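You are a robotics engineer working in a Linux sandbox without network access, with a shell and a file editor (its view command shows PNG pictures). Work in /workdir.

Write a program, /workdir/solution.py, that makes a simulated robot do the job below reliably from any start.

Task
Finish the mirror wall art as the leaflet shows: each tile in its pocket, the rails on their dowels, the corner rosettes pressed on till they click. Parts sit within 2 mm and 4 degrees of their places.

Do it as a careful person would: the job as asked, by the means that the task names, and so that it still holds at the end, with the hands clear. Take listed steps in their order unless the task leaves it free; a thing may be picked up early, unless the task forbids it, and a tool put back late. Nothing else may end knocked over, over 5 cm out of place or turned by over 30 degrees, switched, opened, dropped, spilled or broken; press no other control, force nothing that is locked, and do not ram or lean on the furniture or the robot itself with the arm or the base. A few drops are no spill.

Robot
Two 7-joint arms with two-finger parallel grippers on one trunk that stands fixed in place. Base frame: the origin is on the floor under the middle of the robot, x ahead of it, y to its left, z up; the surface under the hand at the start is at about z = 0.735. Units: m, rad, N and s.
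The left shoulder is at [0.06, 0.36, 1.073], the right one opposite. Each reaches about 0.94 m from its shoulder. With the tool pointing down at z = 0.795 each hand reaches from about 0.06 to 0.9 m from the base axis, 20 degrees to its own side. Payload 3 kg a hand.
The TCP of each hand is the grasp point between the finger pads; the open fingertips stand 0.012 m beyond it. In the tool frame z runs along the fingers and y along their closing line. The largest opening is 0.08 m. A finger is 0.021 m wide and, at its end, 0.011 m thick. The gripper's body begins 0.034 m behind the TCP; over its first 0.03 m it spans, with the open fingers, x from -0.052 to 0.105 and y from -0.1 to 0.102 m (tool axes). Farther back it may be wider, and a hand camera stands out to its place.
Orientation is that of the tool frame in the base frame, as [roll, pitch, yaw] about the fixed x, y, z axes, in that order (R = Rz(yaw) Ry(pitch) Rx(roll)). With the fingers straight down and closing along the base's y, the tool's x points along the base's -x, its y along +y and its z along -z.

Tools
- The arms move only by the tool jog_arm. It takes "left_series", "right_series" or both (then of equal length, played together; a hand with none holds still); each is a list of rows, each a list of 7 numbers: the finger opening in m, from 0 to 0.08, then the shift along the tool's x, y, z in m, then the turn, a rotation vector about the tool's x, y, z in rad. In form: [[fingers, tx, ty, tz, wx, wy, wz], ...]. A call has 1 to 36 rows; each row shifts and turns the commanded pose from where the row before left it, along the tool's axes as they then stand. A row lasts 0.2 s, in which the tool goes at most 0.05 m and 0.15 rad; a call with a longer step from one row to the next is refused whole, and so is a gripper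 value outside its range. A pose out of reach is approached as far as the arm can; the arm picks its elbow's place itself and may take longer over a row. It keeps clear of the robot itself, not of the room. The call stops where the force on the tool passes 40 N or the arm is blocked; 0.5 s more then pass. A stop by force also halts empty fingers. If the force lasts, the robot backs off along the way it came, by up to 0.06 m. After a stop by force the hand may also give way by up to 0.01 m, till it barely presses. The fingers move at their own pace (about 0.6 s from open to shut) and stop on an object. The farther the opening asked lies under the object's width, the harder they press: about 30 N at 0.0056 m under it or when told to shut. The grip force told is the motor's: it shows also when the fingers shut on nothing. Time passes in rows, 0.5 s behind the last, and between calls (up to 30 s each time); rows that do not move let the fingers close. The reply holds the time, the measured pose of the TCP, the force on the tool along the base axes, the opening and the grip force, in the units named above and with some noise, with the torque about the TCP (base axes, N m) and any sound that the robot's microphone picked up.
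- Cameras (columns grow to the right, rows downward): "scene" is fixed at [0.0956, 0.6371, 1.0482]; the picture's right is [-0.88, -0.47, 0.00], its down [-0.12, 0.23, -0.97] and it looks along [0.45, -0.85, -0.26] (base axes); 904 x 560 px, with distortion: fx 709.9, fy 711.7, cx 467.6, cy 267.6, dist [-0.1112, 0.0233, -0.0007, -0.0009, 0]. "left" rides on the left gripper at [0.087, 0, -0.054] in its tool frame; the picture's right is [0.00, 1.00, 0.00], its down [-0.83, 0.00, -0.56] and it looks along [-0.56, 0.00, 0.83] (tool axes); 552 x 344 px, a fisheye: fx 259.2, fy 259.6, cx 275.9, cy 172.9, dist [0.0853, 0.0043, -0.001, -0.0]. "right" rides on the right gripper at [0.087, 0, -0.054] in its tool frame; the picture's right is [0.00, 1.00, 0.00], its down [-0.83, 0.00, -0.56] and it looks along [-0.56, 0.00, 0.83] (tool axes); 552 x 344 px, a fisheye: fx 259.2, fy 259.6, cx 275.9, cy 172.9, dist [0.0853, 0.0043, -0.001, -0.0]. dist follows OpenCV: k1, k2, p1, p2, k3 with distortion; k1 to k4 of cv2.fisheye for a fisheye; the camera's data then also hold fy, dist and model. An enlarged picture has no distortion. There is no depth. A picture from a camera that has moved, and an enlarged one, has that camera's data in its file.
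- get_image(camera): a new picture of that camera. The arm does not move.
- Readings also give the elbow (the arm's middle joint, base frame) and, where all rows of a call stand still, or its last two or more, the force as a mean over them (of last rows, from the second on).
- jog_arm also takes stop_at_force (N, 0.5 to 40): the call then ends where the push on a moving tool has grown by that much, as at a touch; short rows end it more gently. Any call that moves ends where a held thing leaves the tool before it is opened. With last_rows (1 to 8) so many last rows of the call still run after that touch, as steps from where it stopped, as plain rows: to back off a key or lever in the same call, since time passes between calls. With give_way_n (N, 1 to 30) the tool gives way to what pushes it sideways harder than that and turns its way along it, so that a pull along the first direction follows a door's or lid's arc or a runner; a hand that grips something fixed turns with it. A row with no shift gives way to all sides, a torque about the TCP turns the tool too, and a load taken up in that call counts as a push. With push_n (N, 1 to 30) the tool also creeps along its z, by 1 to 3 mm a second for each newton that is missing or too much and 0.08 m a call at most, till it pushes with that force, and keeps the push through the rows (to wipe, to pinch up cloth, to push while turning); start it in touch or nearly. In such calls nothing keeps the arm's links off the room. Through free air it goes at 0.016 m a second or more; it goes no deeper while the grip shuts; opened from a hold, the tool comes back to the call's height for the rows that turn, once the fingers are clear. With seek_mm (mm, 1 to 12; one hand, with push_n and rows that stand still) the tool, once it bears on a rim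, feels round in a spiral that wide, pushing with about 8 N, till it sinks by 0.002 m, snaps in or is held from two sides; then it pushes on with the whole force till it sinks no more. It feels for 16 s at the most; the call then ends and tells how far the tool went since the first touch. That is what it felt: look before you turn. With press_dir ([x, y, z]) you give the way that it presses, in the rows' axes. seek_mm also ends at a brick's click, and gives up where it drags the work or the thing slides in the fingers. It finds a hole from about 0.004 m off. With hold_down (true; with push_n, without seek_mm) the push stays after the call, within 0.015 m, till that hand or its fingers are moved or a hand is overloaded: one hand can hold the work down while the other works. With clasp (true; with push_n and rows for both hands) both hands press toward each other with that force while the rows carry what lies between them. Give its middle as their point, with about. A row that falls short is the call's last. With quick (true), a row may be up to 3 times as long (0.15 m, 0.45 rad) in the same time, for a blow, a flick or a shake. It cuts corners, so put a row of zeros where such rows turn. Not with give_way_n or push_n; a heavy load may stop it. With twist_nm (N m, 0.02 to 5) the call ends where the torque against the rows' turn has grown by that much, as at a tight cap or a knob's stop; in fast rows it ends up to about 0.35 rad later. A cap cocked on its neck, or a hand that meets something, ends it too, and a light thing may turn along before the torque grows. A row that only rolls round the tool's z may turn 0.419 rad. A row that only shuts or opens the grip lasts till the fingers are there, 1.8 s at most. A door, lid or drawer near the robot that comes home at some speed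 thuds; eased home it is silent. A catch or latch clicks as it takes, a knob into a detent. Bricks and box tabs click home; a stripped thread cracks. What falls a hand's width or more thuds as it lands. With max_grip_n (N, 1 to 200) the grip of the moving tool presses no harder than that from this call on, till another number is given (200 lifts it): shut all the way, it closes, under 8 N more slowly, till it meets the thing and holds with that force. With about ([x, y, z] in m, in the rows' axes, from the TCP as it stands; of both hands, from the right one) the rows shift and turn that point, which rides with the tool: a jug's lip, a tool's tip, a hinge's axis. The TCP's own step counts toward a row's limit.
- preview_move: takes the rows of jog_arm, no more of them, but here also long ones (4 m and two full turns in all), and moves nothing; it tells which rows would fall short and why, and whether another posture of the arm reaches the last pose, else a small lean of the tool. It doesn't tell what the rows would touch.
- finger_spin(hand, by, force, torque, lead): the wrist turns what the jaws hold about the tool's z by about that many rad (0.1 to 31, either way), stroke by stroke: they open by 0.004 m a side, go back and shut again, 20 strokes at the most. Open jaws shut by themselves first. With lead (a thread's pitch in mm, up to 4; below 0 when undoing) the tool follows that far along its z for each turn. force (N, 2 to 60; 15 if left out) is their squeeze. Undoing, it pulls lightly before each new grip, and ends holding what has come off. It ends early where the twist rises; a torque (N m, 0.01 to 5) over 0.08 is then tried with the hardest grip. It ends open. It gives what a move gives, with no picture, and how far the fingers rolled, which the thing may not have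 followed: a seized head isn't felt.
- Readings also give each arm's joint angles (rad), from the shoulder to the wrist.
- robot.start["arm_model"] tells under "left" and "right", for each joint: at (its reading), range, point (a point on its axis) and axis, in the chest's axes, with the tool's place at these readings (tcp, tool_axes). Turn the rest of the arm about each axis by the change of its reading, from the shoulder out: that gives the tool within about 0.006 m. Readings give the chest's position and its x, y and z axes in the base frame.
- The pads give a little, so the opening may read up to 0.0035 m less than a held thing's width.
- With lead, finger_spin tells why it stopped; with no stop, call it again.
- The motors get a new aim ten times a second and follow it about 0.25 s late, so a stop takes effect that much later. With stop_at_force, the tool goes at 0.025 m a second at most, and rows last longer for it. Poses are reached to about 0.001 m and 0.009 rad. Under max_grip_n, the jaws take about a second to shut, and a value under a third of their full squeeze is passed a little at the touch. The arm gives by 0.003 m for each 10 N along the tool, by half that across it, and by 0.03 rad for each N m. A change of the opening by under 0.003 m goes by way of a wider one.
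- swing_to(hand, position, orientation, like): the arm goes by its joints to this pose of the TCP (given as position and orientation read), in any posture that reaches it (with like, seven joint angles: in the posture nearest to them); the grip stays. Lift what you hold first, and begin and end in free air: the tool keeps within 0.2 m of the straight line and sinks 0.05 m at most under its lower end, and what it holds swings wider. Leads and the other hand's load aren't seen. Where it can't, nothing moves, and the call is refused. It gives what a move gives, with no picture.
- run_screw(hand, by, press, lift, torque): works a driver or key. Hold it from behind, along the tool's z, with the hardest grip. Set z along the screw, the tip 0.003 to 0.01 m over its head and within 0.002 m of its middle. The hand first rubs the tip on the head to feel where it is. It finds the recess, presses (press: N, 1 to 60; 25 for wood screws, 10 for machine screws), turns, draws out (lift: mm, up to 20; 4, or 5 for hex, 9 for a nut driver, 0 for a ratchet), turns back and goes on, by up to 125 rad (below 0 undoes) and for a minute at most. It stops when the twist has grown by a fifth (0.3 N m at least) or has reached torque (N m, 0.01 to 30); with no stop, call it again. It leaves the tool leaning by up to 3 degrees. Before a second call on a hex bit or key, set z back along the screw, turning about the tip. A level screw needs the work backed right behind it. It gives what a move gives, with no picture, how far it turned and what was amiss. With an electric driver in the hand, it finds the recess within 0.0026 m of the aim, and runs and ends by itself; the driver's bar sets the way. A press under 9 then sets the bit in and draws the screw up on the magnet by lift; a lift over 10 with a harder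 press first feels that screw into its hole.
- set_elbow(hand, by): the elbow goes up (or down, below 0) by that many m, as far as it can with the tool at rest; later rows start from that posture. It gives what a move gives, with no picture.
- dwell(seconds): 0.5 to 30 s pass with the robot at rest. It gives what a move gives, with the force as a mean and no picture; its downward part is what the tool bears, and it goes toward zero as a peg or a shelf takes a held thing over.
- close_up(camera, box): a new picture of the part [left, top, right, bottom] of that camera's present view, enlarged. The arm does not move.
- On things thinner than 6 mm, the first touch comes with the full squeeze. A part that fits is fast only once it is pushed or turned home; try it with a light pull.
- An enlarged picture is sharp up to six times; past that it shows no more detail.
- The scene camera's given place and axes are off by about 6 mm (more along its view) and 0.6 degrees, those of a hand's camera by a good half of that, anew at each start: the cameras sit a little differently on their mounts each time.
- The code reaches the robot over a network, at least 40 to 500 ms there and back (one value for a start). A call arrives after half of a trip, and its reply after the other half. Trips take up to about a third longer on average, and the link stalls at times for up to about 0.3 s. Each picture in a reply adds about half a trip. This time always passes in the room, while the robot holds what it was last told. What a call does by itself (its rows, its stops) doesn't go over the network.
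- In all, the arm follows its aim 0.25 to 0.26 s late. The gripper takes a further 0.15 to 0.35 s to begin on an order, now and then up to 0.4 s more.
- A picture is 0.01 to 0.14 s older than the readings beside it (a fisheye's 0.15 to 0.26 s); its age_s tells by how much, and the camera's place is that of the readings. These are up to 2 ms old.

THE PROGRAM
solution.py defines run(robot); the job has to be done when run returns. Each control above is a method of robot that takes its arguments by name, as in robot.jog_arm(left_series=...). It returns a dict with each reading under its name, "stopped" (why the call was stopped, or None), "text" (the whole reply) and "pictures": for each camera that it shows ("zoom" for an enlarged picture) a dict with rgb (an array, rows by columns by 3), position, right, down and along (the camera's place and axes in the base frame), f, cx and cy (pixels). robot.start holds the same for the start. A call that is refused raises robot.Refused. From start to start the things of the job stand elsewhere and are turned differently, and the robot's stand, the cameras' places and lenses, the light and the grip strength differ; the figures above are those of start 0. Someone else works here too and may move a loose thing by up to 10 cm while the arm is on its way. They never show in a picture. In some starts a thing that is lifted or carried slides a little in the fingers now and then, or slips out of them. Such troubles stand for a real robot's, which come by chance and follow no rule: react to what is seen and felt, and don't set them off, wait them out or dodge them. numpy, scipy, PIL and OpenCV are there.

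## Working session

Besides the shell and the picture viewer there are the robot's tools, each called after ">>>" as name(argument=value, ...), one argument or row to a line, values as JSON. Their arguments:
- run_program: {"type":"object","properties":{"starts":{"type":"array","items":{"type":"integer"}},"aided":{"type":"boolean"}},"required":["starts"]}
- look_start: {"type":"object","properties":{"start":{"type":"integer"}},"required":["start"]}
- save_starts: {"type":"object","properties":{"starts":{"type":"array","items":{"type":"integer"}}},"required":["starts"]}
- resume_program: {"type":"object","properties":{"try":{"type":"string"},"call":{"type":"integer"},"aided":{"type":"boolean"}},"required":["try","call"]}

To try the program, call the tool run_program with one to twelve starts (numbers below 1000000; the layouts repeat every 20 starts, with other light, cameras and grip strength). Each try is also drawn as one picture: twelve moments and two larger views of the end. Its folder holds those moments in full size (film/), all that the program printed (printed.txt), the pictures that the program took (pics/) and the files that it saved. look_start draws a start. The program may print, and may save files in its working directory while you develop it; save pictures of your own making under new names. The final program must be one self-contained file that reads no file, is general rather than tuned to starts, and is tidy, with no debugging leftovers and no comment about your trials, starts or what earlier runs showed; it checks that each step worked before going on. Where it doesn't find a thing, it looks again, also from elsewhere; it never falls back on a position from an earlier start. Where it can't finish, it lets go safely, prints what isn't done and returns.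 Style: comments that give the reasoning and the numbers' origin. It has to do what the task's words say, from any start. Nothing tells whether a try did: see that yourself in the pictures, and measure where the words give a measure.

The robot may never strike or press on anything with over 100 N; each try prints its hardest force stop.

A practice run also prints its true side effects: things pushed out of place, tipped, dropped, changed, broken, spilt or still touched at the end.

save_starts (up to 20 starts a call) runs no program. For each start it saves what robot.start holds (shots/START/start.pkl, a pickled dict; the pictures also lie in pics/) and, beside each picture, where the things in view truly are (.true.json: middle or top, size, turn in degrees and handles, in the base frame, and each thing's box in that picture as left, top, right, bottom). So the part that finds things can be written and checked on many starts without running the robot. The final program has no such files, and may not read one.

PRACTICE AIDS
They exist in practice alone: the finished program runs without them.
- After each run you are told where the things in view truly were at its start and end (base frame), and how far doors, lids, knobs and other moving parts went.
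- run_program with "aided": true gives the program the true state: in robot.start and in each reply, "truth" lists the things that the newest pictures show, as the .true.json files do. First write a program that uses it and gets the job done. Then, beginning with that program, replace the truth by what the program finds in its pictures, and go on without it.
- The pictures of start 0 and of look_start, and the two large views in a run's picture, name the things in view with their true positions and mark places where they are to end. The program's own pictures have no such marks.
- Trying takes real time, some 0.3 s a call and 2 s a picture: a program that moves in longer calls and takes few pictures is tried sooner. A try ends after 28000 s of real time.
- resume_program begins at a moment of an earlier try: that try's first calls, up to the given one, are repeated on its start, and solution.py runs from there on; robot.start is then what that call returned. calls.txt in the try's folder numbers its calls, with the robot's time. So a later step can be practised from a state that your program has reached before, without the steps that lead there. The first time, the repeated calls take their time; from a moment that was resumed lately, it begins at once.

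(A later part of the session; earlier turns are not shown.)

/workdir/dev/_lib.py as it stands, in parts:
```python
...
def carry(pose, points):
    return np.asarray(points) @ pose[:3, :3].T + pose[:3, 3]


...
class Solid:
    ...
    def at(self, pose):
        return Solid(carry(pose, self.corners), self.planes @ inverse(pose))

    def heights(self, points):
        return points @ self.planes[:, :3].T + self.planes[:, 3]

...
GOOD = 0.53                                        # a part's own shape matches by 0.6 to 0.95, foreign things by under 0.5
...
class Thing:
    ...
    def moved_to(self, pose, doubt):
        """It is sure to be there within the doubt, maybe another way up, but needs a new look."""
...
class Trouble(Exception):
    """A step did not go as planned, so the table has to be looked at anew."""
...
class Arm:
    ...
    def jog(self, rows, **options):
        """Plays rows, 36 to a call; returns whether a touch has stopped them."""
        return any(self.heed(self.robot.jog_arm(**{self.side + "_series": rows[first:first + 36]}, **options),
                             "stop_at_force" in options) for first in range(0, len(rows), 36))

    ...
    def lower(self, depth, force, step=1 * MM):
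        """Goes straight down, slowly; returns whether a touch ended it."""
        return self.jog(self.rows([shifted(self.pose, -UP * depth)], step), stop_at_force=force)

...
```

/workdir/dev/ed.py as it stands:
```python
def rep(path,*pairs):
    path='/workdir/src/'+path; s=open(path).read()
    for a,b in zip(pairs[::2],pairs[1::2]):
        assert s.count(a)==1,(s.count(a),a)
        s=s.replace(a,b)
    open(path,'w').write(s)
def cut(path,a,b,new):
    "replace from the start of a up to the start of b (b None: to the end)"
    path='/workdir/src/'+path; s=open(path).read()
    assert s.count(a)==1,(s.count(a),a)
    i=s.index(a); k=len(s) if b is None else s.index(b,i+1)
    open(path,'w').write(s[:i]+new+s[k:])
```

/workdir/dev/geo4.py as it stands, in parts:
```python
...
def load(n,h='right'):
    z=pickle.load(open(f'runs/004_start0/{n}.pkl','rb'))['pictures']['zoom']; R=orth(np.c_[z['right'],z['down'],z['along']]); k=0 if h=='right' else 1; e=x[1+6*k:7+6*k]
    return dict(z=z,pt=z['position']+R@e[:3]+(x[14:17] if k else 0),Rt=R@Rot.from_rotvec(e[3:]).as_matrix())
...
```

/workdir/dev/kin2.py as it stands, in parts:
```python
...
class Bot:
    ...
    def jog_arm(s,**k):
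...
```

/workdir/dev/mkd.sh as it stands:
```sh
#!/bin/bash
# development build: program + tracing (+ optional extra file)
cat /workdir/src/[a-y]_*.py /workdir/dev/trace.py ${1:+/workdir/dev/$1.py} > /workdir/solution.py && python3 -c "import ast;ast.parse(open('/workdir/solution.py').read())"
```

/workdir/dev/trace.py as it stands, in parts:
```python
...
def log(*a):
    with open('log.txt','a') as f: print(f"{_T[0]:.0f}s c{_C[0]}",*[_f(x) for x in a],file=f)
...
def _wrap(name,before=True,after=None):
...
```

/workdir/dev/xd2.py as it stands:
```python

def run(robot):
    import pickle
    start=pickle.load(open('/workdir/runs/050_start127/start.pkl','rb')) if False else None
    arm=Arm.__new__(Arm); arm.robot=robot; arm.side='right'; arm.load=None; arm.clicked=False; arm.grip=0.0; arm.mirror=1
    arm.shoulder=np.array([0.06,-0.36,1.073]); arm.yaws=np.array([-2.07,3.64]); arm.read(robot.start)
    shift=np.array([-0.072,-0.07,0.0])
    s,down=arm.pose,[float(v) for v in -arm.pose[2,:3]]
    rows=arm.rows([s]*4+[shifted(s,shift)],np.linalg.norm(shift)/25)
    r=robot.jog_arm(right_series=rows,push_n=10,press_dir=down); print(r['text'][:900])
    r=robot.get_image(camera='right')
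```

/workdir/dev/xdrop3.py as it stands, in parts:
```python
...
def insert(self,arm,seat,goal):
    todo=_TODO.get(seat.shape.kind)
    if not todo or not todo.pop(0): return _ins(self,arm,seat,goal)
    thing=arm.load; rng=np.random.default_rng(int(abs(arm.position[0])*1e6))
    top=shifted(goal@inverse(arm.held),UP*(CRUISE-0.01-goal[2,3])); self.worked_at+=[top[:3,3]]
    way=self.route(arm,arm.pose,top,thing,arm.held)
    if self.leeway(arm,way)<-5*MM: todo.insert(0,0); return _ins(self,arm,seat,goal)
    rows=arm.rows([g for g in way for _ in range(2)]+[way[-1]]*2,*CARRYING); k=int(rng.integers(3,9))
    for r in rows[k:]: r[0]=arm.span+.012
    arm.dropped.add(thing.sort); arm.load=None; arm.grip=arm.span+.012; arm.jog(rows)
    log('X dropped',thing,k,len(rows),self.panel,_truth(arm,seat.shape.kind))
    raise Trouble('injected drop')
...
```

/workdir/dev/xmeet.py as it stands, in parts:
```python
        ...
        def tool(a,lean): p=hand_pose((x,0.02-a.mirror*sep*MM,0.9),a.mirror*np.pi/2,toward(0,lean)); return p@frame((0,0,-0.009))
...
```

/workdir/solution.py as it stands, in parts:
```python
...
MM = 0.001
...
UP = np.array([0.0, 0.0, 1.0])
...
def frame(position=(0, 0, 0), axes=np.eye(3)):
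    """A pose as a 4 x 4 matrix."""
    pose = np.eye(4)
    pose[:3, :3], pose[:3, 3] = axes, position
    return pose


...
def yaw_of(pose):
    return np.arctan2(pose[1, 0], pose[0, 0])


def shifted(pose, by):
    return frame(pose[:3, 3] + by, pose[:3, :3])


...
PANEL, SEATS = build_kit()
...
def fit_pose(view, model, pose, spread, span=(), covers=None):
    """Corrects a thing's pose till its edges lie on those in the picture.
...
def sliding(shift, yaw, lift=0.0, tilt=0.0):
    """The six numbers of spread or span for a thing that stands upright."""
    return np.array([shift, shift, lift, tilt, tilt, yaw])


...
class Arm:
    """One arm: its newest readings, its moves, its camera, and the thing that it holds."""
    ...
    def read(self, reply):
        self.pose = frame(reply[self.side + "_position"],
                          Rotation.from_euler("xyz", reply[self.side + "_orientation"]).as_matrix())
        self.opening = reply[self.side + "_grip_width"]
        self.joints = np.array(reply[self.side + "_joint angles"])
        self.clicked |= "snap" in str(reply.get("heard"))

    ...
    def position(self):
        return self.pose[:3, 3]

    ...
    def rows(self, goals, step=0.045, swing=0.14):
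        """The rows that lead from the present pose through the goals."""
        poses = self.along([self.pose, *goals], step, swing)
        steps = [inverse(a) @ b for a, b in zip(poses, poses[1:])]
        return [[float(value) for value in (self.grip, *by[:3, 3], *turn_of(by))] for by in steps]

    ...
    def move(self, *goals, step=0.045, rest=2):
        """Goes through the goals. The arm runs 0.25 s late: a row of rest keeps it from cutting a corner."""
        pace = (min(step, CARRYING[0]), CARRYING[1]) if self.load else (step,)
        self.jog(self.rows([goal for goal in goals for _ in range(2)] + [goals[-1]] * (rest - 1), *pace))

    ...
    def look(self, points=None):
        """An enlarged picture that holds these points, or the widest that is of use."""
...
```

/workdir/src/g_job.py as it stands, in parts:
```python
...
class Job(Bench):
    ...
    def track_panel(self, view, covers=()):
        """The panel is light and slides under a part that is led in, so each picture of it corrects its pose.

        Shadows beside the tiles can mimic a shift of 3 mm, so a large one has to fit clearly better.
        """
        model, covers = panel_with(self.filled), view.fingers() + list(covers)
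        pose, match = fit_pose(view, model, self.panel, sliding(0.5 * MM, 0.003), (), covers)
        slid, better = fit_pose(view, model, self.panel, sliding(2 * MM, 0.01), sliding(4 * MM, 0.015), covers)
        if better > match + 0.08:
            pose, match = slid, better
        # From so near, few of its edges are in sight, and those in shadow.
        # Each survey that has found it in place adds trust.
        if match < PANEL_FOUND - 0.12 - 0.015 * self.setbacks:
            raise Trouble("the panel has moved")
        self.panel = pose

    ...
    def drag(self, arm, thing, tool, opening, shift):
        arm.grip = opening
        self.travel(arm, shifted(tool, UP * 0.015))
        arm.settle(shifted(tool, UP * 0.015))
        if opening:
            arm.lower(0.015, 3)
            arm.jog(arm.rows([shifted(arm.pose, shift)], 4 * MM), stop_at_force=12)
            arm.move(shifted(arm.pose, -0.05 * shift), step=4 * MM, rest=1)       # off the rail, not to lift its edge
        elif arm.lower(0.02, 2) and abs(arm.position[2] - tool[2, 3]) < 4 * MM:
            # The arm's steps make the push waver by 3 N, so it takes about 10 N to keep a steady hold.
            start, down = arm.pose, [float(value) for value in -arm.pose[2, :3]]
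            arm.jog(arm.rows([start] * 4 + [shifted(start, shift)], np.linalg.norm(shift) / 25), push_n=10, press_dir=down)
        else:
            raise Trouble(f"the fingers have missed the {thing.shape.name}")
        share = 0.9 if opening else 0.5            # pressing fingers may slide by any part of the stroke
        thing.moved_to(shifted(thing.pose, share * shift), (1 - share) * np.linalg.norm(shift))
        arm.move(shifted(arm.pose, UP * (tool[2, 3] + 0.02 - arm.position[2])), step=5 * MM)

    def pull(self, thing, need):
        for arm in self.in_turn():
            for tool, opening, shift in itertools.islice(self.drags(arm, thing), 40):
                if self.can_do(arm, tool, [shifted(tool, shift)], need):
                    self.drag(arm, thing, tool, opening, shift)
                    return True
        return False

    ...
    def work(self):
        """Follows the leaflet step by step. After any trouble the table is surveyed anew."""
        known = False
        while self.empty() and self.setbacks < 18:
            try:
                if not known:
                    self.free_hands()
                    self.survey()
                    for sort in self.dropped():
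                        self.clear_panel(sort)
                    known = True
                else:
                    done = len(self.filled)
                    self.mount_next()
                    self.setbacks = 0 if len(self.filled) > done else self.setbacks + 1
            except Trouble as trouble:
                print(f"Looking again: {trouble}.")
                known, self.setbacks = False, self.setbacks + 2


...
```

>>> resume_program(
  try="050_start127",
  call=239,
  aided=true,
)

```text
start 127: the program ran to its end; ended at 472 s after 2 calls; force stops 1, the hardest at 40 N; side effects: none; picture: runs/051_start127/film.png
truly, at the start (base frame, m): painted art panel middle [0.425, -0.227, 0.745], turned -84.0 degrees; gold mirror tile middle [0.592, 0.18, 0.742], turned -171.0 degrees; black mirror tile middle [0.444, 0.017, 0.742], turned -140.0 degrees; silver mirror tile middle [0.425, 0.161, 0.742], turned 29.0 degrees; silver mirror tile middle [0.306, 0.116, 0.742], turned 93.0 degrees; gold mirror tile middle [0.33, 0.034, 0.742], turned -11.0 degrees; silver mirror tile middle [0.523, 0.081, 0.742], turned 148.0 degrees; black mirror tile middle [0.536, 0.008, 0.742], turned -26.0 degrees; black mirror tile middle [0.399, 0.095, 0.742], turned 172.0 degrees; silver mirror tile middle [0.394, -0.037, 0.742], turned -174.0 degrees; gold mirror tile middle [0.701, 0.12, 0.742], turned -159.0 degrees; long frame rail middle [0.403, -0.425, 0.746], turned -3.0 degrees; long frame rail middle [0.428, -0.489, 0.746], turned 1.0 degrees; short frame rail middle [0.383, -0.528, 0.746], turned 0.0 degrees; short frame rail middle [0.441, -0.584, 0.746], turned 5.0 degrees; corner rosette middle [0.62, -0.109, 0.754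], turned -26.0 degrees
truly, at the end (base frame, m): painted art panel middle [0.426, -0.227, 0.745], turned -84.0 degrees; gold mirror tile middle [0.444, -0.146, 0.758], turned -71.0 degrees; black mirror tile middle [0.455, -0.18, 0.758], turned -72.0 degrees; silver mirror tile middle [0.47, -0.225, 0.758], turned -72.0 degrees; silver mirror tile middle [0.401, -0.155, 0.758], turned -72.0 degrees; gold mirror tile middle [0.418, -0.2, 0.758], turned -72.0 degrees; silver mirror tile middle [0.435, -0.252, 0.758], turned -71.0 degrees; black mirror tile middle [0.448, -0.293, 0.758], turned -71.0 degrees; black mirror tile middle [0.38, -0.225, 0.758], turned -72.0 degrees; silver mirror tile middle [0.395, -0.271, 0.758], turned -71.0 degrees; gold mirror tile middle [0.683, 0.11, 0.742], turned -155.0 degrees; long frame rail middle [0.403, -0.425, 0.746], turned -3.0 degrees; short frame rail middle [0.441, -0.584, 0.746], turned 5.0 degrees; corner rosette middle [0.62, -0.109, 0.754], turned -26.0 degrees; corner rosette middle [0.699, 0.04, 0.754], turned 123.0 degrees; corner rosette middle [0.591, -0.446, 0.754], turned -171.0 degrees
time: 471.1
left_position: [0.4229, 0.3985, 1.298]
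left_orientation: [-3.14, -0.005, -3.138]
left_ft_force: [0.6, 0.2, -0.6]
left_wrist_torque: [0.0, 0.0, -0.01]
left_grip_width: 0.08
left_grip_force: 0.0
left_joint angles: [0.681, -0.672, -0.496, 2.011, -0.3, 1.738, 0.234]
left_elbow: [-0.0201, 0.4756, 1.3632]
right_position: [0.674, 0.1009, 0.7629]
right_orientation: [-3.138, 0.209, -1.969]
right_ft_force: [0.3, 0.7, 0.9]
right_wrist_torque: [-0.03, 0.02, 0.03]
right_grip_width: 0.0036
right_grip_force: 0.2
right_joint angles: [0.22, 1.148, 0.56, 1.29, -0.602, 0.688, -0.286]
right_elbow: [0.3613, -0.2503, 1.1369]
right joints allow a turn about the tool's z of: [2.967, -3.491]
chest position: [0.0001, -0.0, 1.0728]
chest axes: [[1.0, 0.0, -0.0001], [0.0, 1.0, 0.0], [0.0001, 0.0, 1.0]]
stops so far: 1, the hardest at 40 N
stopped in row 17 (right hand): the force on the tool passed its
```

```bash
cd /workdir; sed -i "s/push_n=10,press_dir=down); print(r\['text'\]\[:900\])/push_n=10,press_dir=down,stop_at_force=20); print(r['text'][880:1500],r['right_position'],r['right_ft_force'],r['time'])/" dev/xd2.py; cat src/[a-y]_*.py dev/xd2.py > solution.py
```

```text
(no output)
```

>>> resume_program(
  try="050_start127",
  call=239,
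  aided=true,
)

```text
start 127: the program ran to its end; ended at 472 s after 2 calls; force stops 1, the hardest at 40 N; side effects: none; picture: runs/052_start127/film.png
truly, at the start (base frame, m): painted art panel middle [0.425, -0.227, 0.745], turned -84.0 degrees; gold mirror tile middle [0.592, 0.18, 0.742], turned -171.0 degrees; black mirror tile middle [0.444, 0.017, 0.742], turned -140.0 degrees; silver mirror tile middle [0.425, 0.161, 0.742], turned 29.0 degrees; silver mirror tile middle [0.306, 0.116, 0.742], turned 93.0 degrees; gold mirror tile middle [0.33, 0.034, 0.742], turned -11.0 degrees; silver mirror tile middle [0.523, 0.081, 0.742], turned 148.0 degrees; black mirror tile middle [0.536, 0.008, 0.742], turned -26.0 degrees; black mirror tile middle [0.399, 0.095, 0.742], turned 172.0 degrees; silver mirror tile middle [0.394, -0.037, 0.742], turned -174.0 degrees; gold mirror tile middle [0.701, 0.12, 0.742], turned -159.0 degrees; long frame rail middle [0.403, -0.425, 0.746], turned -3.0 degrees; long frame rail middle [0.428, -0.489, 0.746], turned 1.0 degrees; short frame rail middle [0.383, -0.528, 0.746], turned 0.0 degrees; short frame rail middle [0.441, -0.584, 0.746], turned 5.0 degrees; corner rosette middle [0.62, -0.109, 0.754], turned -26.0 degrees
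truly, at the end (base frame, m): painted art panel middle [0.426, -0.227, 0.745], turned -84.0 degrees; gold mirror tile middle [0.444, -0.146, 0.758], turned -71.0 degrees; black mirror tile middle [0.455, -0.18, 0.758], turned -72.0 degrees; silver mirror tile middle [0.47, -0.225, 0.758], turned -72.0 degrees; silver mirror tile middle [0.401, -0.155, 0.758], turned -72.0 degrees; gold mirror tile middle [0.418, -0.2, 0.758], turned -72.0 degrees; silver mirror tile middle [0.435, -0.252, 0.758], turned -71.0 degrees; black mirror tile middle [0.448, -0.293, 0.758], turned -71.0 degrees; black mirror tile middle [0.38, -0.225, 0.758], turned -72.0 degrees; silver mirror tile middle [0.395, -0.271, 0.758], turned -71.0 degrees; gold mirror tile middle [0.683, 0.11, 0.742], turned -155.0 degrees; long frame rail middle [0.403, -0.425, 0.746], turned -3.0 degrees; long frame rail middle [0.428, -0.489, 0.746], turned 1.0 degrees; short frame rail middle [0.383, -0.528, 0.746], turned 0.0 degrees; short frame rail middle [0.441, -0.584, 0.746], turned 5.0 degrees; corner rosette middle [0.699, 0.04, 0.754], turned 123.0 degrees
the tool passed its limit at 40 N (the readings are from after the stop); the commanded pose is now the measured one [0.674, 0.1009, 0.7629] [0.3, 0.7, 0.9] 471.1
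```

```bash
cd /workdir; cat > dev/xd2.py <<'E'

def run(robot):
    arm=Arm.__new__(Arm); arm.robot=robot; arm.side='right'; arm.load=None; arm.clicked=False; arm.grip=0.0; arm.mirror=1
    arm.shoulder=np.array([0.06,-0.36,1.073]); arm.yaws=np.array([-2.07,3.64]); arm.read(robot.start)
    shift=np.array([-0.072,-0.07,0.0])
    s=shifted(arm.pose,-UP*3*MM)
    r=robot.jog_arm(right_series=arm.rows([s,shifted(s,shift)]+[shifted(s,shift)]*2,4*MM),stop_at_force=25); print(r['stopped'],r['right_position'],r['right_ft_force'],r['right_grip_width'],r['time'])
    arm.read(r); arm.move(shifted(arm.pose,UP*.05))
    r=robot.get_image(camera='right'); print([(t['name'],t['centre']) for t in r['truth'] if t['centre'][0]>.55 and t['centre'][1]>0])
E
cat src/[a-y]_*.py dev/xd2.py > solution.py
```

```text
(no output)
```

>>> resume_program(
  try="050_start127",
  call=239,
  aided=true,
)

```text
start 127: the program ran to its end; ended at 476 s after 3 calls; force stops 0; side effects: none; picture: runs/053_start127/film.png
truly, at the start (base frame, m): painted art panel middle [0.425, -0.227, 0.745], turned -84.0 degrees; gold mirror tile middle [0.592, 0.18, 0.742], turned -171.0 degrees; black mirror tile middle [0.444, 0.017, 0.742], turned -140.0 degrees; silver mirror tile middle [0.425, 0.161, 0.742], turned 29.0 degrees; silver mirror tile middle [0.306, 0.116, 0.742], turned 93.0 degrees; gold mirror tile middle [0.33, 0.034, 0.742], turned -11.0 degrees; silver mirror tile middle [0.523, 0.081, 0.742], turned 148.0 degrees; black mirror tile middle [0.536, 0.008, 0.742], turned -26.0 degrees; black mirror tile middle [0.399, 0.095, 0.742], turned 172.0 degrees; silver mirror tile middle [0.394, -0.037, 0.742], turned -174.0 degrees; gold mirror tile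 middle [0.701, 0.12, 0.742], turned -159.0 degrees; long frame rail middle [0.403, -0.425, 0.746], turned -3.0 degrees; long frame rail middle [0.428, -0.489, 0.746], turned 1.0 degrees; short frame rail middle [0.383, -0.528, 0.746], turned 0.0 degrees; short frame rail middle [0.441, -0.584, 0.746], turned 5.0 degrees; corner rosette middle [0.62, -0.109, 0.754], turned -26.0 degrees
truly, at the end (base frame, m): painted art panel middle [0.426, -0.227, 0.745], turned -84.0 degrees; gold mirror tile middle [0.444, -0.146, 0.758], turned -71.0 degrees; black mirror tile middle [0.455, -0.18, 0.758], turned -72.0 degrees; silver mirror tile middle [0.47, -0.225, 0.758], turned -72.0 degrees; silver mirror tile middle [0.401, -0.155, 0.758], turned -72.0 degrees; gold mirror tile middle [0.418, -0.2, 0.758], turned -72.0 degrees; silver mirror tile middle [0.435, -0.252, 0.758], turned -71.0 degrees; black mirror tile middle [0.448, -0.293, 0.758], turned -71.0 degrees; black mirror tile middle [0.38, -0.225, 0.758], turned -72.0 degrees; silver mirror tile middle [0.395, -0.271, 0.758], turned -71.0 degrees; gold mirror tile middle [0.667, 0.091, 0.757], turned 136.0 degrees; long frame rail middle [0.403, -0.425, 0.746], turned -3.0 degrees; long frame rail middle [0.428, -0.489, 0.746], turned 1.0 degrees; short frame rail middle [0.383, -0.528, 0.746], turned 0.0 degrees; short frame rail middle [0.441, -0.584, 0.746], turned 5.0 degrees; corner rosette middle [0.699, 0.04, 0.754], turned 123.0 degrees
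None [0.6328, 0.0588, 0.7593] [0.3, -0.2, 0.6] 0.0 473.5
[('gold mirror tile', [0.667, 0.091, 0.757]), ('corner rosette', [0.699, 0.04, 0.754])]
```

```bash
cd /workdir; for d in runs/029* runs/03[0-6]* runs/048* runs/049* runs/050*; do grep -A14 "drag .*<[a-z]* \(tile\|rosette\)\|drag .*<rosette" $d/log.txt 2>/dev/null | grep "drag \|STOP\|inspect" | cut -c1-150 | awk -v d=$(basename $d) '/drag/{print d,$0; n=1; next} n==1{print "      ",$0; n=0}'; done | sed 's/ c[0-9]* / /' | cut -c1-150 | head -90
```

```text
030_start2 296s drag right <silver tile 57 x 20 0.76 [0.745, 0.126]> [748.6, 127.3, 764.4, 35.3] 0.0 [-0.092, -0.038, 0.0]
       326s  inspect v39 <silver tile 45 x 24 0.89 [0.736, 0.061]> True [736.2, 61.4, 734.9, -151.9] [[0.79, 'silver tile 57 x 20']]
031_start12 306s drag right <black tile 61 x 30 0.67 [0.529, 0.304]> [536.2, 306.6, 764.2, -5.2] 0.0 [-0.071, -0.071, 0.0]
       338s  inspect v38 <black tile 61 x 30 0.71 [0.459, 0.234]> True [458.8, 233.5, 734.8, 86.0] [[0.52, 'black tile 55 x 24']]
031_start6 214s drag left <silver tile 53 x 30 0.78 [0.556, -0.001]> [566.2, 1.0, 762.6, 173.9] 0.0 [-0.071, -0.071, 0.0]
       245s  inspect v30 <silver tile 53 x 30 0.81 [0.486, -0.071]> True [485.6, -71.0, 734.8, 81.5] [[0.46, 'silver tile 45 x 24']]
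032_start4 395s drag left <gold tile 47 x 20 0.78 [0.608, 0.152]> [617.2, 155.9, 763.5, -80.8] 0.0 [-0.035, -0.035, 0.0]
       426s  inspect v52 <gold tile 47 x 20 0.84 [0.585, 0.125]> True [585.4, 124.9, 734.9, 64.5] [[0.5, 'gold tile 58 x 24']]
032_start4 434s drag left <gold tile 47 x 20 0.84 [0.585, 0.125]> [586.3, 133.8, 762.7, 110.9] 0.0 [-0.092, -0.038, 0.0]
       460s  inspect v53 <gold tile 47 x 20 0.83 [0.5, 0.089]> True [499.6, 88.9, 734.9, 66.0] [[0.44, 'gold tile 58 x 24']]
034_start49 839s drag right <black tile 55 x 24 0.72 [0.558, 0.221]> [566.8, 221.4, 762.5, -25.6] 0.0 [-0.038, -0.092, 0.0]
       865s  inspect v136 <black tile 55 x 24 1.00 [0.524, 0.138]> False [523.7, 138.0, 734.6, 106.5] []
034_start49 912s drag right <black tile 55 x 24 0.64 [0.548, 0.189]> [543.8, 186.8, 762.5, -131.6] 0.0 [-0.038, -0.092, 0.0]
       935s  inspect v146 <black tile 55 x 24 1.00 [0.513, 0.106]> False [513.1, 105.8, 734.7, 108.6] []
034_start49 980s drag right <black tile 55 x 24 0.69 [0.543, 0.18]> [539.0, 178.0, 762.6, -131.8] 0.0 [-0.038, -0.092, 0.0]
       1004s  inspect v156 <black tile 55 x 24 1.00 [0.508, 0.097]> False [508.3, 97.1, 734.8, 111.8] []
035_start63 336s drag right <silver tile 57 x 20 0.69 [0.831, 0.016]> [834.7, 17.6, 764.3, -4.0] 0.0 [-0.095, -0.032, 0.0]
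       365s  inspect v44 <silver tile 57 x 20 0.75 [0.739, -0.012]> True [739.1, -12.1, 734.9, 43.8] []
035_start63 482s drag right <gold tile 58 x 24 0.75 [0.732, -0.096]> [754.7, -95.1, 755.5, -178.4] 0.008 [-0.05, -0.001, 0.0]
       508s  inspect v57 <gold tile 58 x 24 0.79 [0.684, -0.097]> True [683.8, -96.7, 734.7, -87.8] [[0.24, 'rosette']]
035_start64 361s drag left <gold tile 47 x 20 0.78 [0.607, 0.152]> [617.9, 154.4, 763.4, -80.8] 0.0 [-0.071, -0.025, 0.0]
       377s    STOP stopped in row 7 (left hand): the force on the tool passed its limit at 40 N (the readings are from after the stop); the commanded
035_start64 445s drag right <gold tile 47 x 20 0.80 [0.602, 0.151]> [611.7, 153.9, 763.5, -91.7] 0.0 [-0.075, -0.067, 0.0]
       473s  inspect v51 <gold tile 47 x 20 0.72 [0.547, 0.108]> True [546.6, 108.2, 734.9, 75.0] []
035_start64 473s drag right <gold tile 47 x 20 0.72 [0.547, 0.108]> [543.0, 107.5, 763.5, -136.1] 0.0 [-0.026, -0.097, 0.0]
       502s  inspect v52 <gold tile 47 x 20 0.66 [0.521, 0.017]> True [520.6, 17.4, 734.8, 73.8] []
035_start65 253s drag right <silver tile 53 x 30 0.72 [0.421, 0.202]> [422.9, 208.1, 762.9, 42.3] 0.0 [0.098, -0.02, 0.0]
       288s  inspect v33 <silver tile 53 x 30 0.73 [0.517, 0.183]> True [517.1, 183.3, 735.1, -12.4] []
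035_start67 576s drag right <gold tile 58 x 24 0.90 [0.7, 0.119]> [705.6, 129.1, 762.4, -113.2] 0.0 [-0.072, -0.069, 0.0]
       602s  inspect v57 <gold tile 58 x 24 0.78 [0.632, 0.052]> True [631.8, 52.5, 734.8, -153.0] []
035_start69 466s drag right <black tile 55 x 24 0.72 [0.558, 0.221]> [579.5, 227.4, 755.7, -163.8] 0.008 [-0.096, -0.028, 0.0]
       494s  inspect v55 <black tile 55 x 24 0.75 [0.463, 0.195]> True [463.2, 195.5, 735.1, 106.1] [[0.12, 'rosette']]
035_start70 507s drag right <silver tile 45 x 24 0.79 [0.781, 0.093]> [786.9, 95.3, 764.9, 2.2] 0.0 [-0.09, -0.044, 0.0]
       535s  inspect v65 <silver tile 45 x 24 0.82 [0.738, 0.081]> True [737.9, 81.4, 734.8, 162.6] []
035_start75 405s drag right <black tile 40 x 20 0.67 [0.604, -0.289]> [624.2, -285.9, 755.9, -172.5] 0.008 [-0.05, -0.007, 0.0]
       429s  inspect v47 <black tile 40 x 20 0.80 [0.555, -0.295]> True [554.8, -295.2, 734.8, -82.7] [[0.41, 'black tile 55 x 24']]
035_start77 197s drag left <black tile 61 x 30 0.76 [0.678, 0.138]> [681.6, 149.3, 762.5, -109.8] 0.0 [-0.035, -0.094, 0.0]
       227s  inspect v31 <black tile 61 x 30 0.83 [0.643, 0.044]> True [642.6, 44.2, 734.7, 136.0] []
048_start103 332s drag right <silver tile 57 x 20 0.78 [0.83, 0.016]> [834.5, 17.2, 764.6, -4.0] 0.0 [-0.095, -0.033, 0.0]
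       360s  inspect v44 <silver tile 57 x 20 0.83 [0.74, -0.016]> True [739.7, -16.2, 734.8, 43.5] []
048_start104 545s drag right <gold tile 47 x 20 0.80 [0.607, 0.153]> [611.3, 162.0, 762.5, -91.9] 0.0 [-0.047, -0.017, 0.0]
       579s  inspect v66 <gold tile 47 x 20 0.84 [0.562, 0.136]> True [562.3, 136.3, 734.7, 65.2] []
048_start106 279s drag left <silver tile 53 x 30 0.79 [0.556, -0.001]> [582.0, -4.2, 755.5, 172.4] 0.008 [-0.099, 0.013, 0.0]
       319s  inspect v35 <silver tile 53 x 30 0.87 [0.457, 0.011]> True [457.2, 11.2, 734.6, 82.4] [[0.52, 'silver tile 45 x 24']]
049_start107 554s drag right <gold tile 58 x 24 0.80 [0.7, 0.119]> [705.9, 129.0, 762.6, -113.2] 0.0 [-0.072, -0.069, 0.0]
       577s  inspect v65 <gold tile 58 x 24 0.73 [0.632, 0.055]> True [631.7, 55.3, 734.8, -154.8] []
049_start110 1025s drag right <silver tile 45 x 24 0.76 [0.781, 0.093]> [786.9, 94.4, 765.0, 2.1] 0.0 [-0.09, -0.043, 0.0]
       1056s  inspect v157 <silver tile 45 x 24 0.81 [0.697, 0.052]> True [696.6, 52.1, 735.0, 156.4] []
049_start115 316s drag right <silver tile 50 x 30 0.85 [0.669, 0.065]> [665.4, 62.9, 762.4, -145.1] 0.0 [-0.071, -0.07, 0.0]
       341s  inspect v40 <silver tile 50 x 30 0.70 [0.599, -0.003]> True [599.0, -3.0, 735.2, -157.5] []
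049_start115 542s drag right <silver tile 57 x 20 0.86 [0.442, 0.144]> [442.8, 148.0, 764.8, 97.8] 0.0 [-0.009, -0.074, 0.0]
       575s  inspect v60 <silver tile 57 x 20 0.80 [0.434, 0.075]> True [434.2, 75.2, 734.8, 83.8] []
049_start115 616s drag right <black tile 40 x 20 0.73 [0.605, -0.289]> [625.3, -286.1, 755.6, -172.1] 0.008 [-0.05, -0.007, 0.0]
       636s  inspect v64 <black tile 40 x 20 0.72 [0.556, -0.296]> True [556.0, -296.1, 734.8, -82.1] [[0.4, 'black tile 55 x 24']]
049_start117 230s drag left <black tile 61 x 30 0.73 [0.677, 0.138]> [681.5, 149.0, 762.8, -109.8] 0.0 [-0.035, -0.093, 0.0]
       262s  inspect v30 <black tile 61 x 30 0.76 [0.642, 0.044]> True [642.1, 44.0, 734.8, 135.3] []
050_start122 379s drag right <silver tile 57 x 20 0.76 [0.744, 0.125]> [750.8, 128.7, 764.2, 50.3] 0.0 [-0.099, -0.011, 0.0]
       431s  inspect v45 <silver tile 57 x 20 0.79 [0.648, 0.116]> True [648.2, 115.9, 734.9, 120.7] []
050_start123 371s drag right <silver tile 57 x 20 0.75 [0.83, 0.016]> [834.6, 17.2, 764.6, -4.0] 0.0 [-0.095, -0.031, 0.0]
       399s  inspect v44 <silver tile 57 x 20 0.75 [0.826, 0.011]> True [826.3, 11.0, 734.8, 48.0] []
050_start123 399s drag right <silver tile 57 x 20 0.75 [0.826, 0.011]> [831.7, 12.6, 764.6, -4.2] 0.0 [-0.09, -0.043, 0.0]
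       433s  inspect v45 <silver tile 57 x 20 0.81 [0.815, 0.004]> True [814.9, 4.5, 734.7, 59.3] []
050_start123 433s drag right <silver tile 57 x 20 0.81 [0.815, 0.004]> [820.5, 4.9, 764.5, -19.2] 0.0 [-0.097, -0.025, 0.0]
       464s  inspect v46 <silver tile 57 x 20 0.87 [0.811, -0.005]> True [811.5, -4.7, 734.6, 65.2] []
050_start123 464s drag right <silver tile 57 x 20 0.87 [0.811, -0.005]> [825.0, -10.9, 757.5, -24.8] 0.008 [-0.068, 0.031, 0.0]
       493s  inspect v47 <silver tile 57 x 20 0.83 [0.743, 0.028]> True [742.8, 27.9, 734.6, 64.4] [[0.5, 'silver tile 45 x 24']]
050_start124 380s drag left <gold tile 47 x 20 0.77 [0.607, 0.152]> [617.8, 154.5, 763.5, -80.8] 0.0 [-0.071, -0.026, 0.0]
       400s    STOP stopped in row 29 (left hand): the force on the tool passed its limit at 40 N (the readings are from after the stop); the commande
050_start124 455s drag right <gold tile 47 x 20 0.80 [0.558, 0.135]> [562.4, 129.9, 761.8, -75.2] 0.0 [-0.032, -0.068, 0.0]
       478s  inspect v50 <gold tile 47 x 20 0.74 [0.528, 0.075]> True [528.3, 74.6, 734.9, 66.2] []
050_start125 225s drag right <silver tile 53 x 30 0.76 [0.421, 0.202]> [421.6, 209.0, 762.9, 57.3] 0.0 [0.098, -0.02, 0.0]
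       259s  inspect v29 <silver tile 53 x 30 0.71 [0.517, 0.183]> True [517.2, 183.4, 735.0, -12.5] []
050_start126 282s drag left <silver tile 53 x 30 0.78 [0.556, -0.001]> [582.0, -4.3, 755.4, 172.3] 0.008 [-0.099, 0.013, 0.0]
       315s  inspect v35 <silver tile 53 x 30 0.90 [0.458, 0.011]> True [457.8, 11.3, 734.6, 82.0] [[0.52, 'silver tile 45 x 24']]
050_start127 461s drag right <gold tile 58 x 24 0.87 [0.7, 0.119]> [705.9, 129.0, 762.4, -113.2] 0.0 [-0.072, -0.07, 0.0]
       477s    STOP stopped in row 19 (right hand): the force on the tool passed its limit at 40 N (the readings are from after the stop); the command
050_start129 560s drag right <black tile 55 x 24 0.70 [0.558, 0.221]> [579.6, 227.7, 755.5, -163.7] 0.008 [-0.096, -0.028, 0.0]
       587s  inspect v70 <black tile 55 x 24 0.80 [0.461, 0.196]> True [461.3, 195.6, 735.4, 106.0] [[0.1, 'rosette on its side']]
050_start130 504s drag right <silver tile 45 x 24 0.80 [0.782, 0.093]> [787.0, 94.6, 764.7, 2.1] 0.0 [-0.09, -0.043, 0.0]
       533s  inspect v54 <silver tile 45 x 24 0.83 [0.752, 0.081]> True [752.3, 80.5, 735.0, 162.3] []
050_start131 1820s drag right <rosette on its side 0.79 [0.608, -0.148]> [634.4, -152.2, 779.9, 175.2] 0.008 [-0.075, 0.006, 0.0]
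       1840s  inspect v189 <rosette on its side 0.75 [0.548, -0.158]> True [549.4, -159.4, 735.4, 123.5] [[0.29, 'rosette']]
```

```bash
cd /workdir; ls runs/050_start127/state2*.pkl; python3 - <<'E'
import pickle,numpy as np
s=pickle.load(open('/workdir/runs/050_start127/state235.pkl','rb'))
t=[t for t in s['things'] if t[5]=='gold tile 58 x 24' and t[4]>.6][0]
open('/workdir/dev/xd_data.py','w').write(f"\n_MOUNT=np.array({s['right']['mount'].tolist()})\n_POSE=np.array({t[6].tolist()})\n"); print(t[6],t[2])
E
cat > dev/xd2.py <<'E'

def run(robot):
    arm=Arm.__new__(Arm); arm.robot=robot; arm.side='right'; arm.load=None; arm.clicked=False; arm.grip=0.0; arm.mirror=1; arm.mount=_MOUNT
    arm.shoulder=np.array([0.06,-0.36,1.073]); arm.yaws=np.array([-2.07,3.64]); arm.read(robot.start); arm.lens=robot.get_image(camera='right')['pictures']['right']
    shift=np.array([-0.072,-0.07,0.0]); shape=SEATS[9].shape; pose=_POSE
    s,down=arm.pose,[float(v) for v in -arm.pose[2,:3]]
    for k in range(1,11):
        was=arm.position
        goal=frame((*(s[:2,3]+shift[:2]*k/10),arm.position[2]),s[:3,:3])
        r=robot.jog_arm(right_series=arm.rows([arm.pose]*(4 if k==1 else 0)+[goal],4*MM),push_n=10,press_dir=down,hold_down=True); arm.read(r)
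        v=arm.look(); pose=shifted(pose,(arm.position-was)*[1,1,0])
        pose,m=fit_pose(v,shape,pose,sliding(4*MM,.1),sliding(10*MM,.15))
        cv2.imwrite(f'd{k}.png',v.rgb[::-1,::-1,::-1])
        print(k,r['stopped'],r['right_position'],r['right_ft_force'],(pose[:2,3]*1e3).round(1),round(np.degrees(yaw_of(pose))),round(m,2),'lag',((arm.position-s[:3,3]-pose[:3,3]+_POSE[:3,3])[:2]*1e3).round(1))
        if r['stopped']: break
    arm.move(shifted(arm.pose,UP*.05))
    r=robot.get_image(camera='right'); print([(t['name'],t['centre']) for t in r['truth'] if t['centre'][0]>.55 and t['centre'][1]>0])
E
cat src/[a-y]_*.py dev/xd_data.py dev/xd2.py > solution.py
```

```text
runs/050_start127/state211.pkl
runs/050_start127/state235.pkl
runs/050_start127/state257.pkl
runs/050_start127/state273.pkl
runs/050_start127/state294.pkl
[[-9.29165751e-01  3.69663369e-01  4.76298359e-10  6.99912271e-01]
 [-3.69663369e-01 -9.29165751e-01  1.99602144e-10  1.18977176e-01]
 [ 5.16345724e-10  9.39341996e-12  1.00000000e+00  7.34532190e-01]
 [ 0.00000000e+00  0.00000000e+00  0.00000000e+00  1.00000000e+00]] True
```

>>> resume_program(
  try="050_start127",
  call=239,
  aided=true,
)

```text
start 127: the program ran to its end; ended at 488 s after 23 calls; force stops 0; side effects: none; picture: runs/054_start127/film.png
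truly, at the start (base frame, m): painted art panel middle [0.425, -0.227, 0.745], turned -84.0 degrees; gold mirror tile middle [0.592, 0.18, 0.742], turned -171.0 degrees; black mirror tile middle [0.444, 0.017, 0.742], turned -140.0 degrees; silver mirror tile middle [0.425, 0.161, 0.742], turned 29.0 degrees; silver mirror tile middle [0.306, 0.116, 0.742], turned 93.0 degrees; gold mirror tile middle [0.33, 0.034, 0.742], turned -11.0 degrees; silver mirror tile middle [0.523, 0.081, 0.742], turned 148.0 degrees; black mirror tile middle [0.536, 0.008, 0.742], turned -26.0 degrees; black mirror tile middle [0.399, 0.095, 0.742], turned 172.0 degrees; silver mirror tile middle [0.394, -0.037, 0.742], turned -174.0 degrees; gold mirror tile middle [0.701, 0.12, 0.742], turned -159.0 degrees; long frame rail middle [0.403, -0.425, 0.746], turned -3.0 degrees; long frame rail middle [0.428, -0.489, 0.746], turned 1.0 degrees; short frame rail middle [0.383, -0.528, 0.746], turned 0.0 degrees; short frame rail middle [0.441, -0.584, 0.746], turned 5.0 degrees; corner rosette middle [0.62, -0.109, 0.754], turned -26.0 degrees
truly, at the end (base frame, m): painted art panel middle [0.426, -0.227, 0.745], turned -84.0 degrees; gold mirror tile middle [0.444, -0.146, 0.758], turned -71.0 degrees; black mirror tile middle [0.455, -0.18, 0.758], turned -72.0 degrees; silver mirror tile middle [0.47, -0.225, 0.758], turned -72.0 degrees; silver mirror tile middle [0.401, -0.155, 0.758], turned -72.0 degrees; gold mirror tile middle [0.418, -0.2, 0.758], turned -72.0 degrees; silver mirror tile middle [0.435, -0.252, 0.758], turned -71.0 degrees; black mirror tile middle [0.448, -0.293, 0.758], turned -71.0 degrees; black mirror tile middle [0.38, -0.225, 0.758], turned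 -72.0 degrees; silver mirror tile middle [0.395, -0.271, 0.758], turned -71.0 degrees; gold mirror tile middle [0.66, 0.096, 0.742], turned -142.0 degrees; long frame rail middle [0.403, -0.425, 0.746], turned -3.0 degrees; long frame rail middle [0.428, -0.489, 0.746], turned 1.0 degrees; short frame rail middle [0.383, -0.528, 0.746], turned 0.0 degrees; short frame rail middle [0.441, -0.584, 0.746], turned 5.0 degrees; corner rosette middle [0.699, 0.04, 0.754], turned 123.0 degrees
[ WARN:0@10.401] global loadsave.cpp:1063 imwrite_ Unsupported depth image for selected encoder is fallbacked to CV_8U.
1 None [0.7004, 0.124, 0.7627] [3.1, 5.5, 10.0] [698.2 117.9] -158 0.87 lag [-2.7 -3.6]
2 None [0.6906, 0.1144, 0.7625] [3.6, 3.7, 9.8] [695.1 114.8] -158 0.88 lag [ -9.4 -10.1]
3 None [0.6832, 0.1075, 0.7631] [2.5, 2.9, 10.0] [691.1 110.8] -158 0.66 lag [-12.8 -13. ]
4 None [0.6751, 0.1002, 0.7629] [0.6, 1.0, 8.9] [684.9 106.9] -158 0.66 lag [-14.7 -16.4]
5 None [0.6693, 0.0941, 0.7624] [2.6, 4.0, 9.3] [679.8 106. ] -150 0.58 lag [-15.4 -21.6]
6 None [0.6619, 0.0861, 0.7618] [3.4, 1.6, 8.7] [673.6 101.3] -150 0.73 lag [-16.6 -25. ]
7 None [0.6548, 0.08, 0.7613] [4.2, 2.4, 8.9] [668.8  96.3] -158 0.77 lag [-18.9 -26. ]
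8 None [0.6472, 0.0727, 0.7605] [5.8, 3.1, 10.5] [662.6  91.2] -158 0.81 lag [-20.3 -28.2]
9 None [0.6402, 0.063, 0.7618] [2.6, -2.5, 12.0] [661.8  89.1] -156 0.7 lag [-26.4 -35.8]
10 None [0.6324, 0.0609, 0.749] [4.9, 2.9, 8.2] [654.  87.] -156 0.0 lag [-26.4 -35.8]
[('gold mirror tile', [0.66, 0.096, 0.742]), ('corner rosette', [0.699, 0.04, 0.754])]
```

```bash
cd /workdir/dev; cat > _e.py <<'E'
from ed import *
cut('g_job.py','        elif arm.lower(0.02, 2) and','    def pull(self','''            thing.moved_to(shifted(thing.pose, 0.9 * shift), 0.1 * np.linalg.norm(shift))
        elif arm.lower(0.02, 2) and abs(arm.position[2] - tool[2, 3]) < 4 * MM:
            self.press_along(arm, thing, shift)
        else:
            raise Trouble(f"the fingers have missed the {thing.shape.name}")
        arm.move(shifted(arm.pose, UP * (tool[2, 3] + 0.02 - arm.position[2])), step=5 * MM)

    def press_along(self, arm, thing, shift):
        """Drags a thing with fingers that press on its top, where they may slide by any part of the stroke.

        Off a tile's front edge they could flip it. So a tile goes 10 mm at a time, and only while a
        picture shows that it still reaches 8 mm ahead of them; they begin 4 mm behind its middle.
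        """
        shape, pose, start, length = thing.shape, thing.pose, arm.pose, np.linalg.norm(shift)
        count = round(length / 0.01) if shape.kind == "tile" else 1
        ahead = carry(pose, UP * shape.height / 2) + shift / length * 4 * MM - arm.position
        # The arm's steps make the push waver by 3 N, so it takes about 10 N to keep a steady hold.
        press = dict(push_n=10, press_dir=(-start[2, :3]).tolist(), hold_down=True)
        arm.jog(arm.rows([start] * 4), **press)
        for share in np.arange(1, count + 1) / count:
            arm.jog(arm.rows([shifted(start, share * shift + UP * (arm.position[2] - start[2, 3]))], length / 25), **press)
            pose = shifted(pose, shift / count / 2)
            if shape.kind == "tile":
                pose, match = fit_pose(arm.look(), shape, pose, sliding(4 * MM, 0.1), sliding(9 * MM, 0.15))
                if match < GOOD - 0.1 or shape.hull.at(pose).heights(arm.position + ahead).max() > 0:
                    break
        thing.moved_to(pose, max(0.01, length / count / 2))

''')
rep('g_job.py','0.015 * self.setbacks:','0.015 * min(self.setbacks, 12):','self.setbacks < 18','self.setbacks < 24')
E
python3 _e.py; sed -n '/def drag(/,/def pull/p' ../src/g_job.py; cat > xdrag2.py <<'E'
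# dev: log the drags
_wrap('press_along',False,lambda j,r,arm,t,s:log('  pressed',t,t.pose,arm.pose))
E
./mkd.sh xdrag2
```

```text
    def drag(self, arm, thing, tool, opening, shift):
        arm.grip = opening
        self.travel(arm, shifted(tool, UP * 0.015))
        arm.settle(shifted(tool, UP * 0.015))
        if opening:
            arm.lower(0.015, 3)
            arm.jog(arm.rows([shifted(arm.pose, shift)], 4 * MM), stop_at_force=12)
            arm.move(shifted(arm.pose, -0.05 * shift), step=4 * MM, rest=1)       # off the rail, not to lift its edge
            thing.moved_to(shifted(thing.pose, 0.9 * shift), 0.1 * np.linalg.norm(shift))
        elif arm.lower(0.02, 2) and abs(arm.position[2] - tool[2, 3]) < 4 * MM:
            self.press_along(arm, thing, shift)
        else:
            raise Trouble(f"the fingers have missed the {thing.shape.name}")
        arm.move(shifted(arm.pose, UP * (tool[2, 3] + 0.02 - arm.position[2])), step=5 * MM)

    def press_along(self, arm, thing, shift):
        """Drags a thing with fingers that press on its top, where they may slide by any part of the stroke.

        Off a tile's front edge they could flip it. So a tile goes 10 mm at a time, and only while a
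        picture shows that it still reaches 8 mm ahead of them; they begin 4 mm behind its middle.
        """
        shape, pose, start, length = thing.shape, thing.pose, arm.pose, np.linalg.norm(shift)
        count = round(length / 0.01) if shape.kind == "tile" else 1
        ahead = carry(pose, UP * shape.height / 2) + shift / length * 4 * MM - arm.position
        # The arm's steps make the push waver by 3 N, so it takes about 10 N to keep a steady hold.
        press = dict(push_n=10, press_dir=(-start[2, :3]).tolist(), hold_down=True)
        arm.jog(arm.rows([start] * 4), **press)
        for share in np.arange(1, count + 1) / count:
            arm.jog(arm.rows([shifted(start, share * shift + UP * (arm.position[2] - start[2, 3]))], length / 25), **press)
            pose = shifted(pose, shift / count / 2)
            if shape.kind == "tile":
                pose, match = fit_pose(arm.look(), shape, pose, sliding(4 * MM, 0.1), sliding(9 * MM, 0.15))
                if match < GOOD - 0.1 or shape.hull.at(pose).heights(arm.position + ahead).max() > 0:
                    break
        thing.moved_to(pose, max(0.01, length / count / 2))

    def pull(self, thing, need):
```

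```bash
cd /workdir/dev; sed "s/^_TODO=.*/_TODO={'rail':[0,1,0,0,1,0],'rosette':[1,1,0,1,0,1]}/; s/int(rng.integers(3,9))/int(rng.integers(5,10))/" xdrop3.py > xdrop4.py; cat xdrag2.py >> xdrop4.py; ./mkd.sh xdrop4
```

```text
(no output)
```

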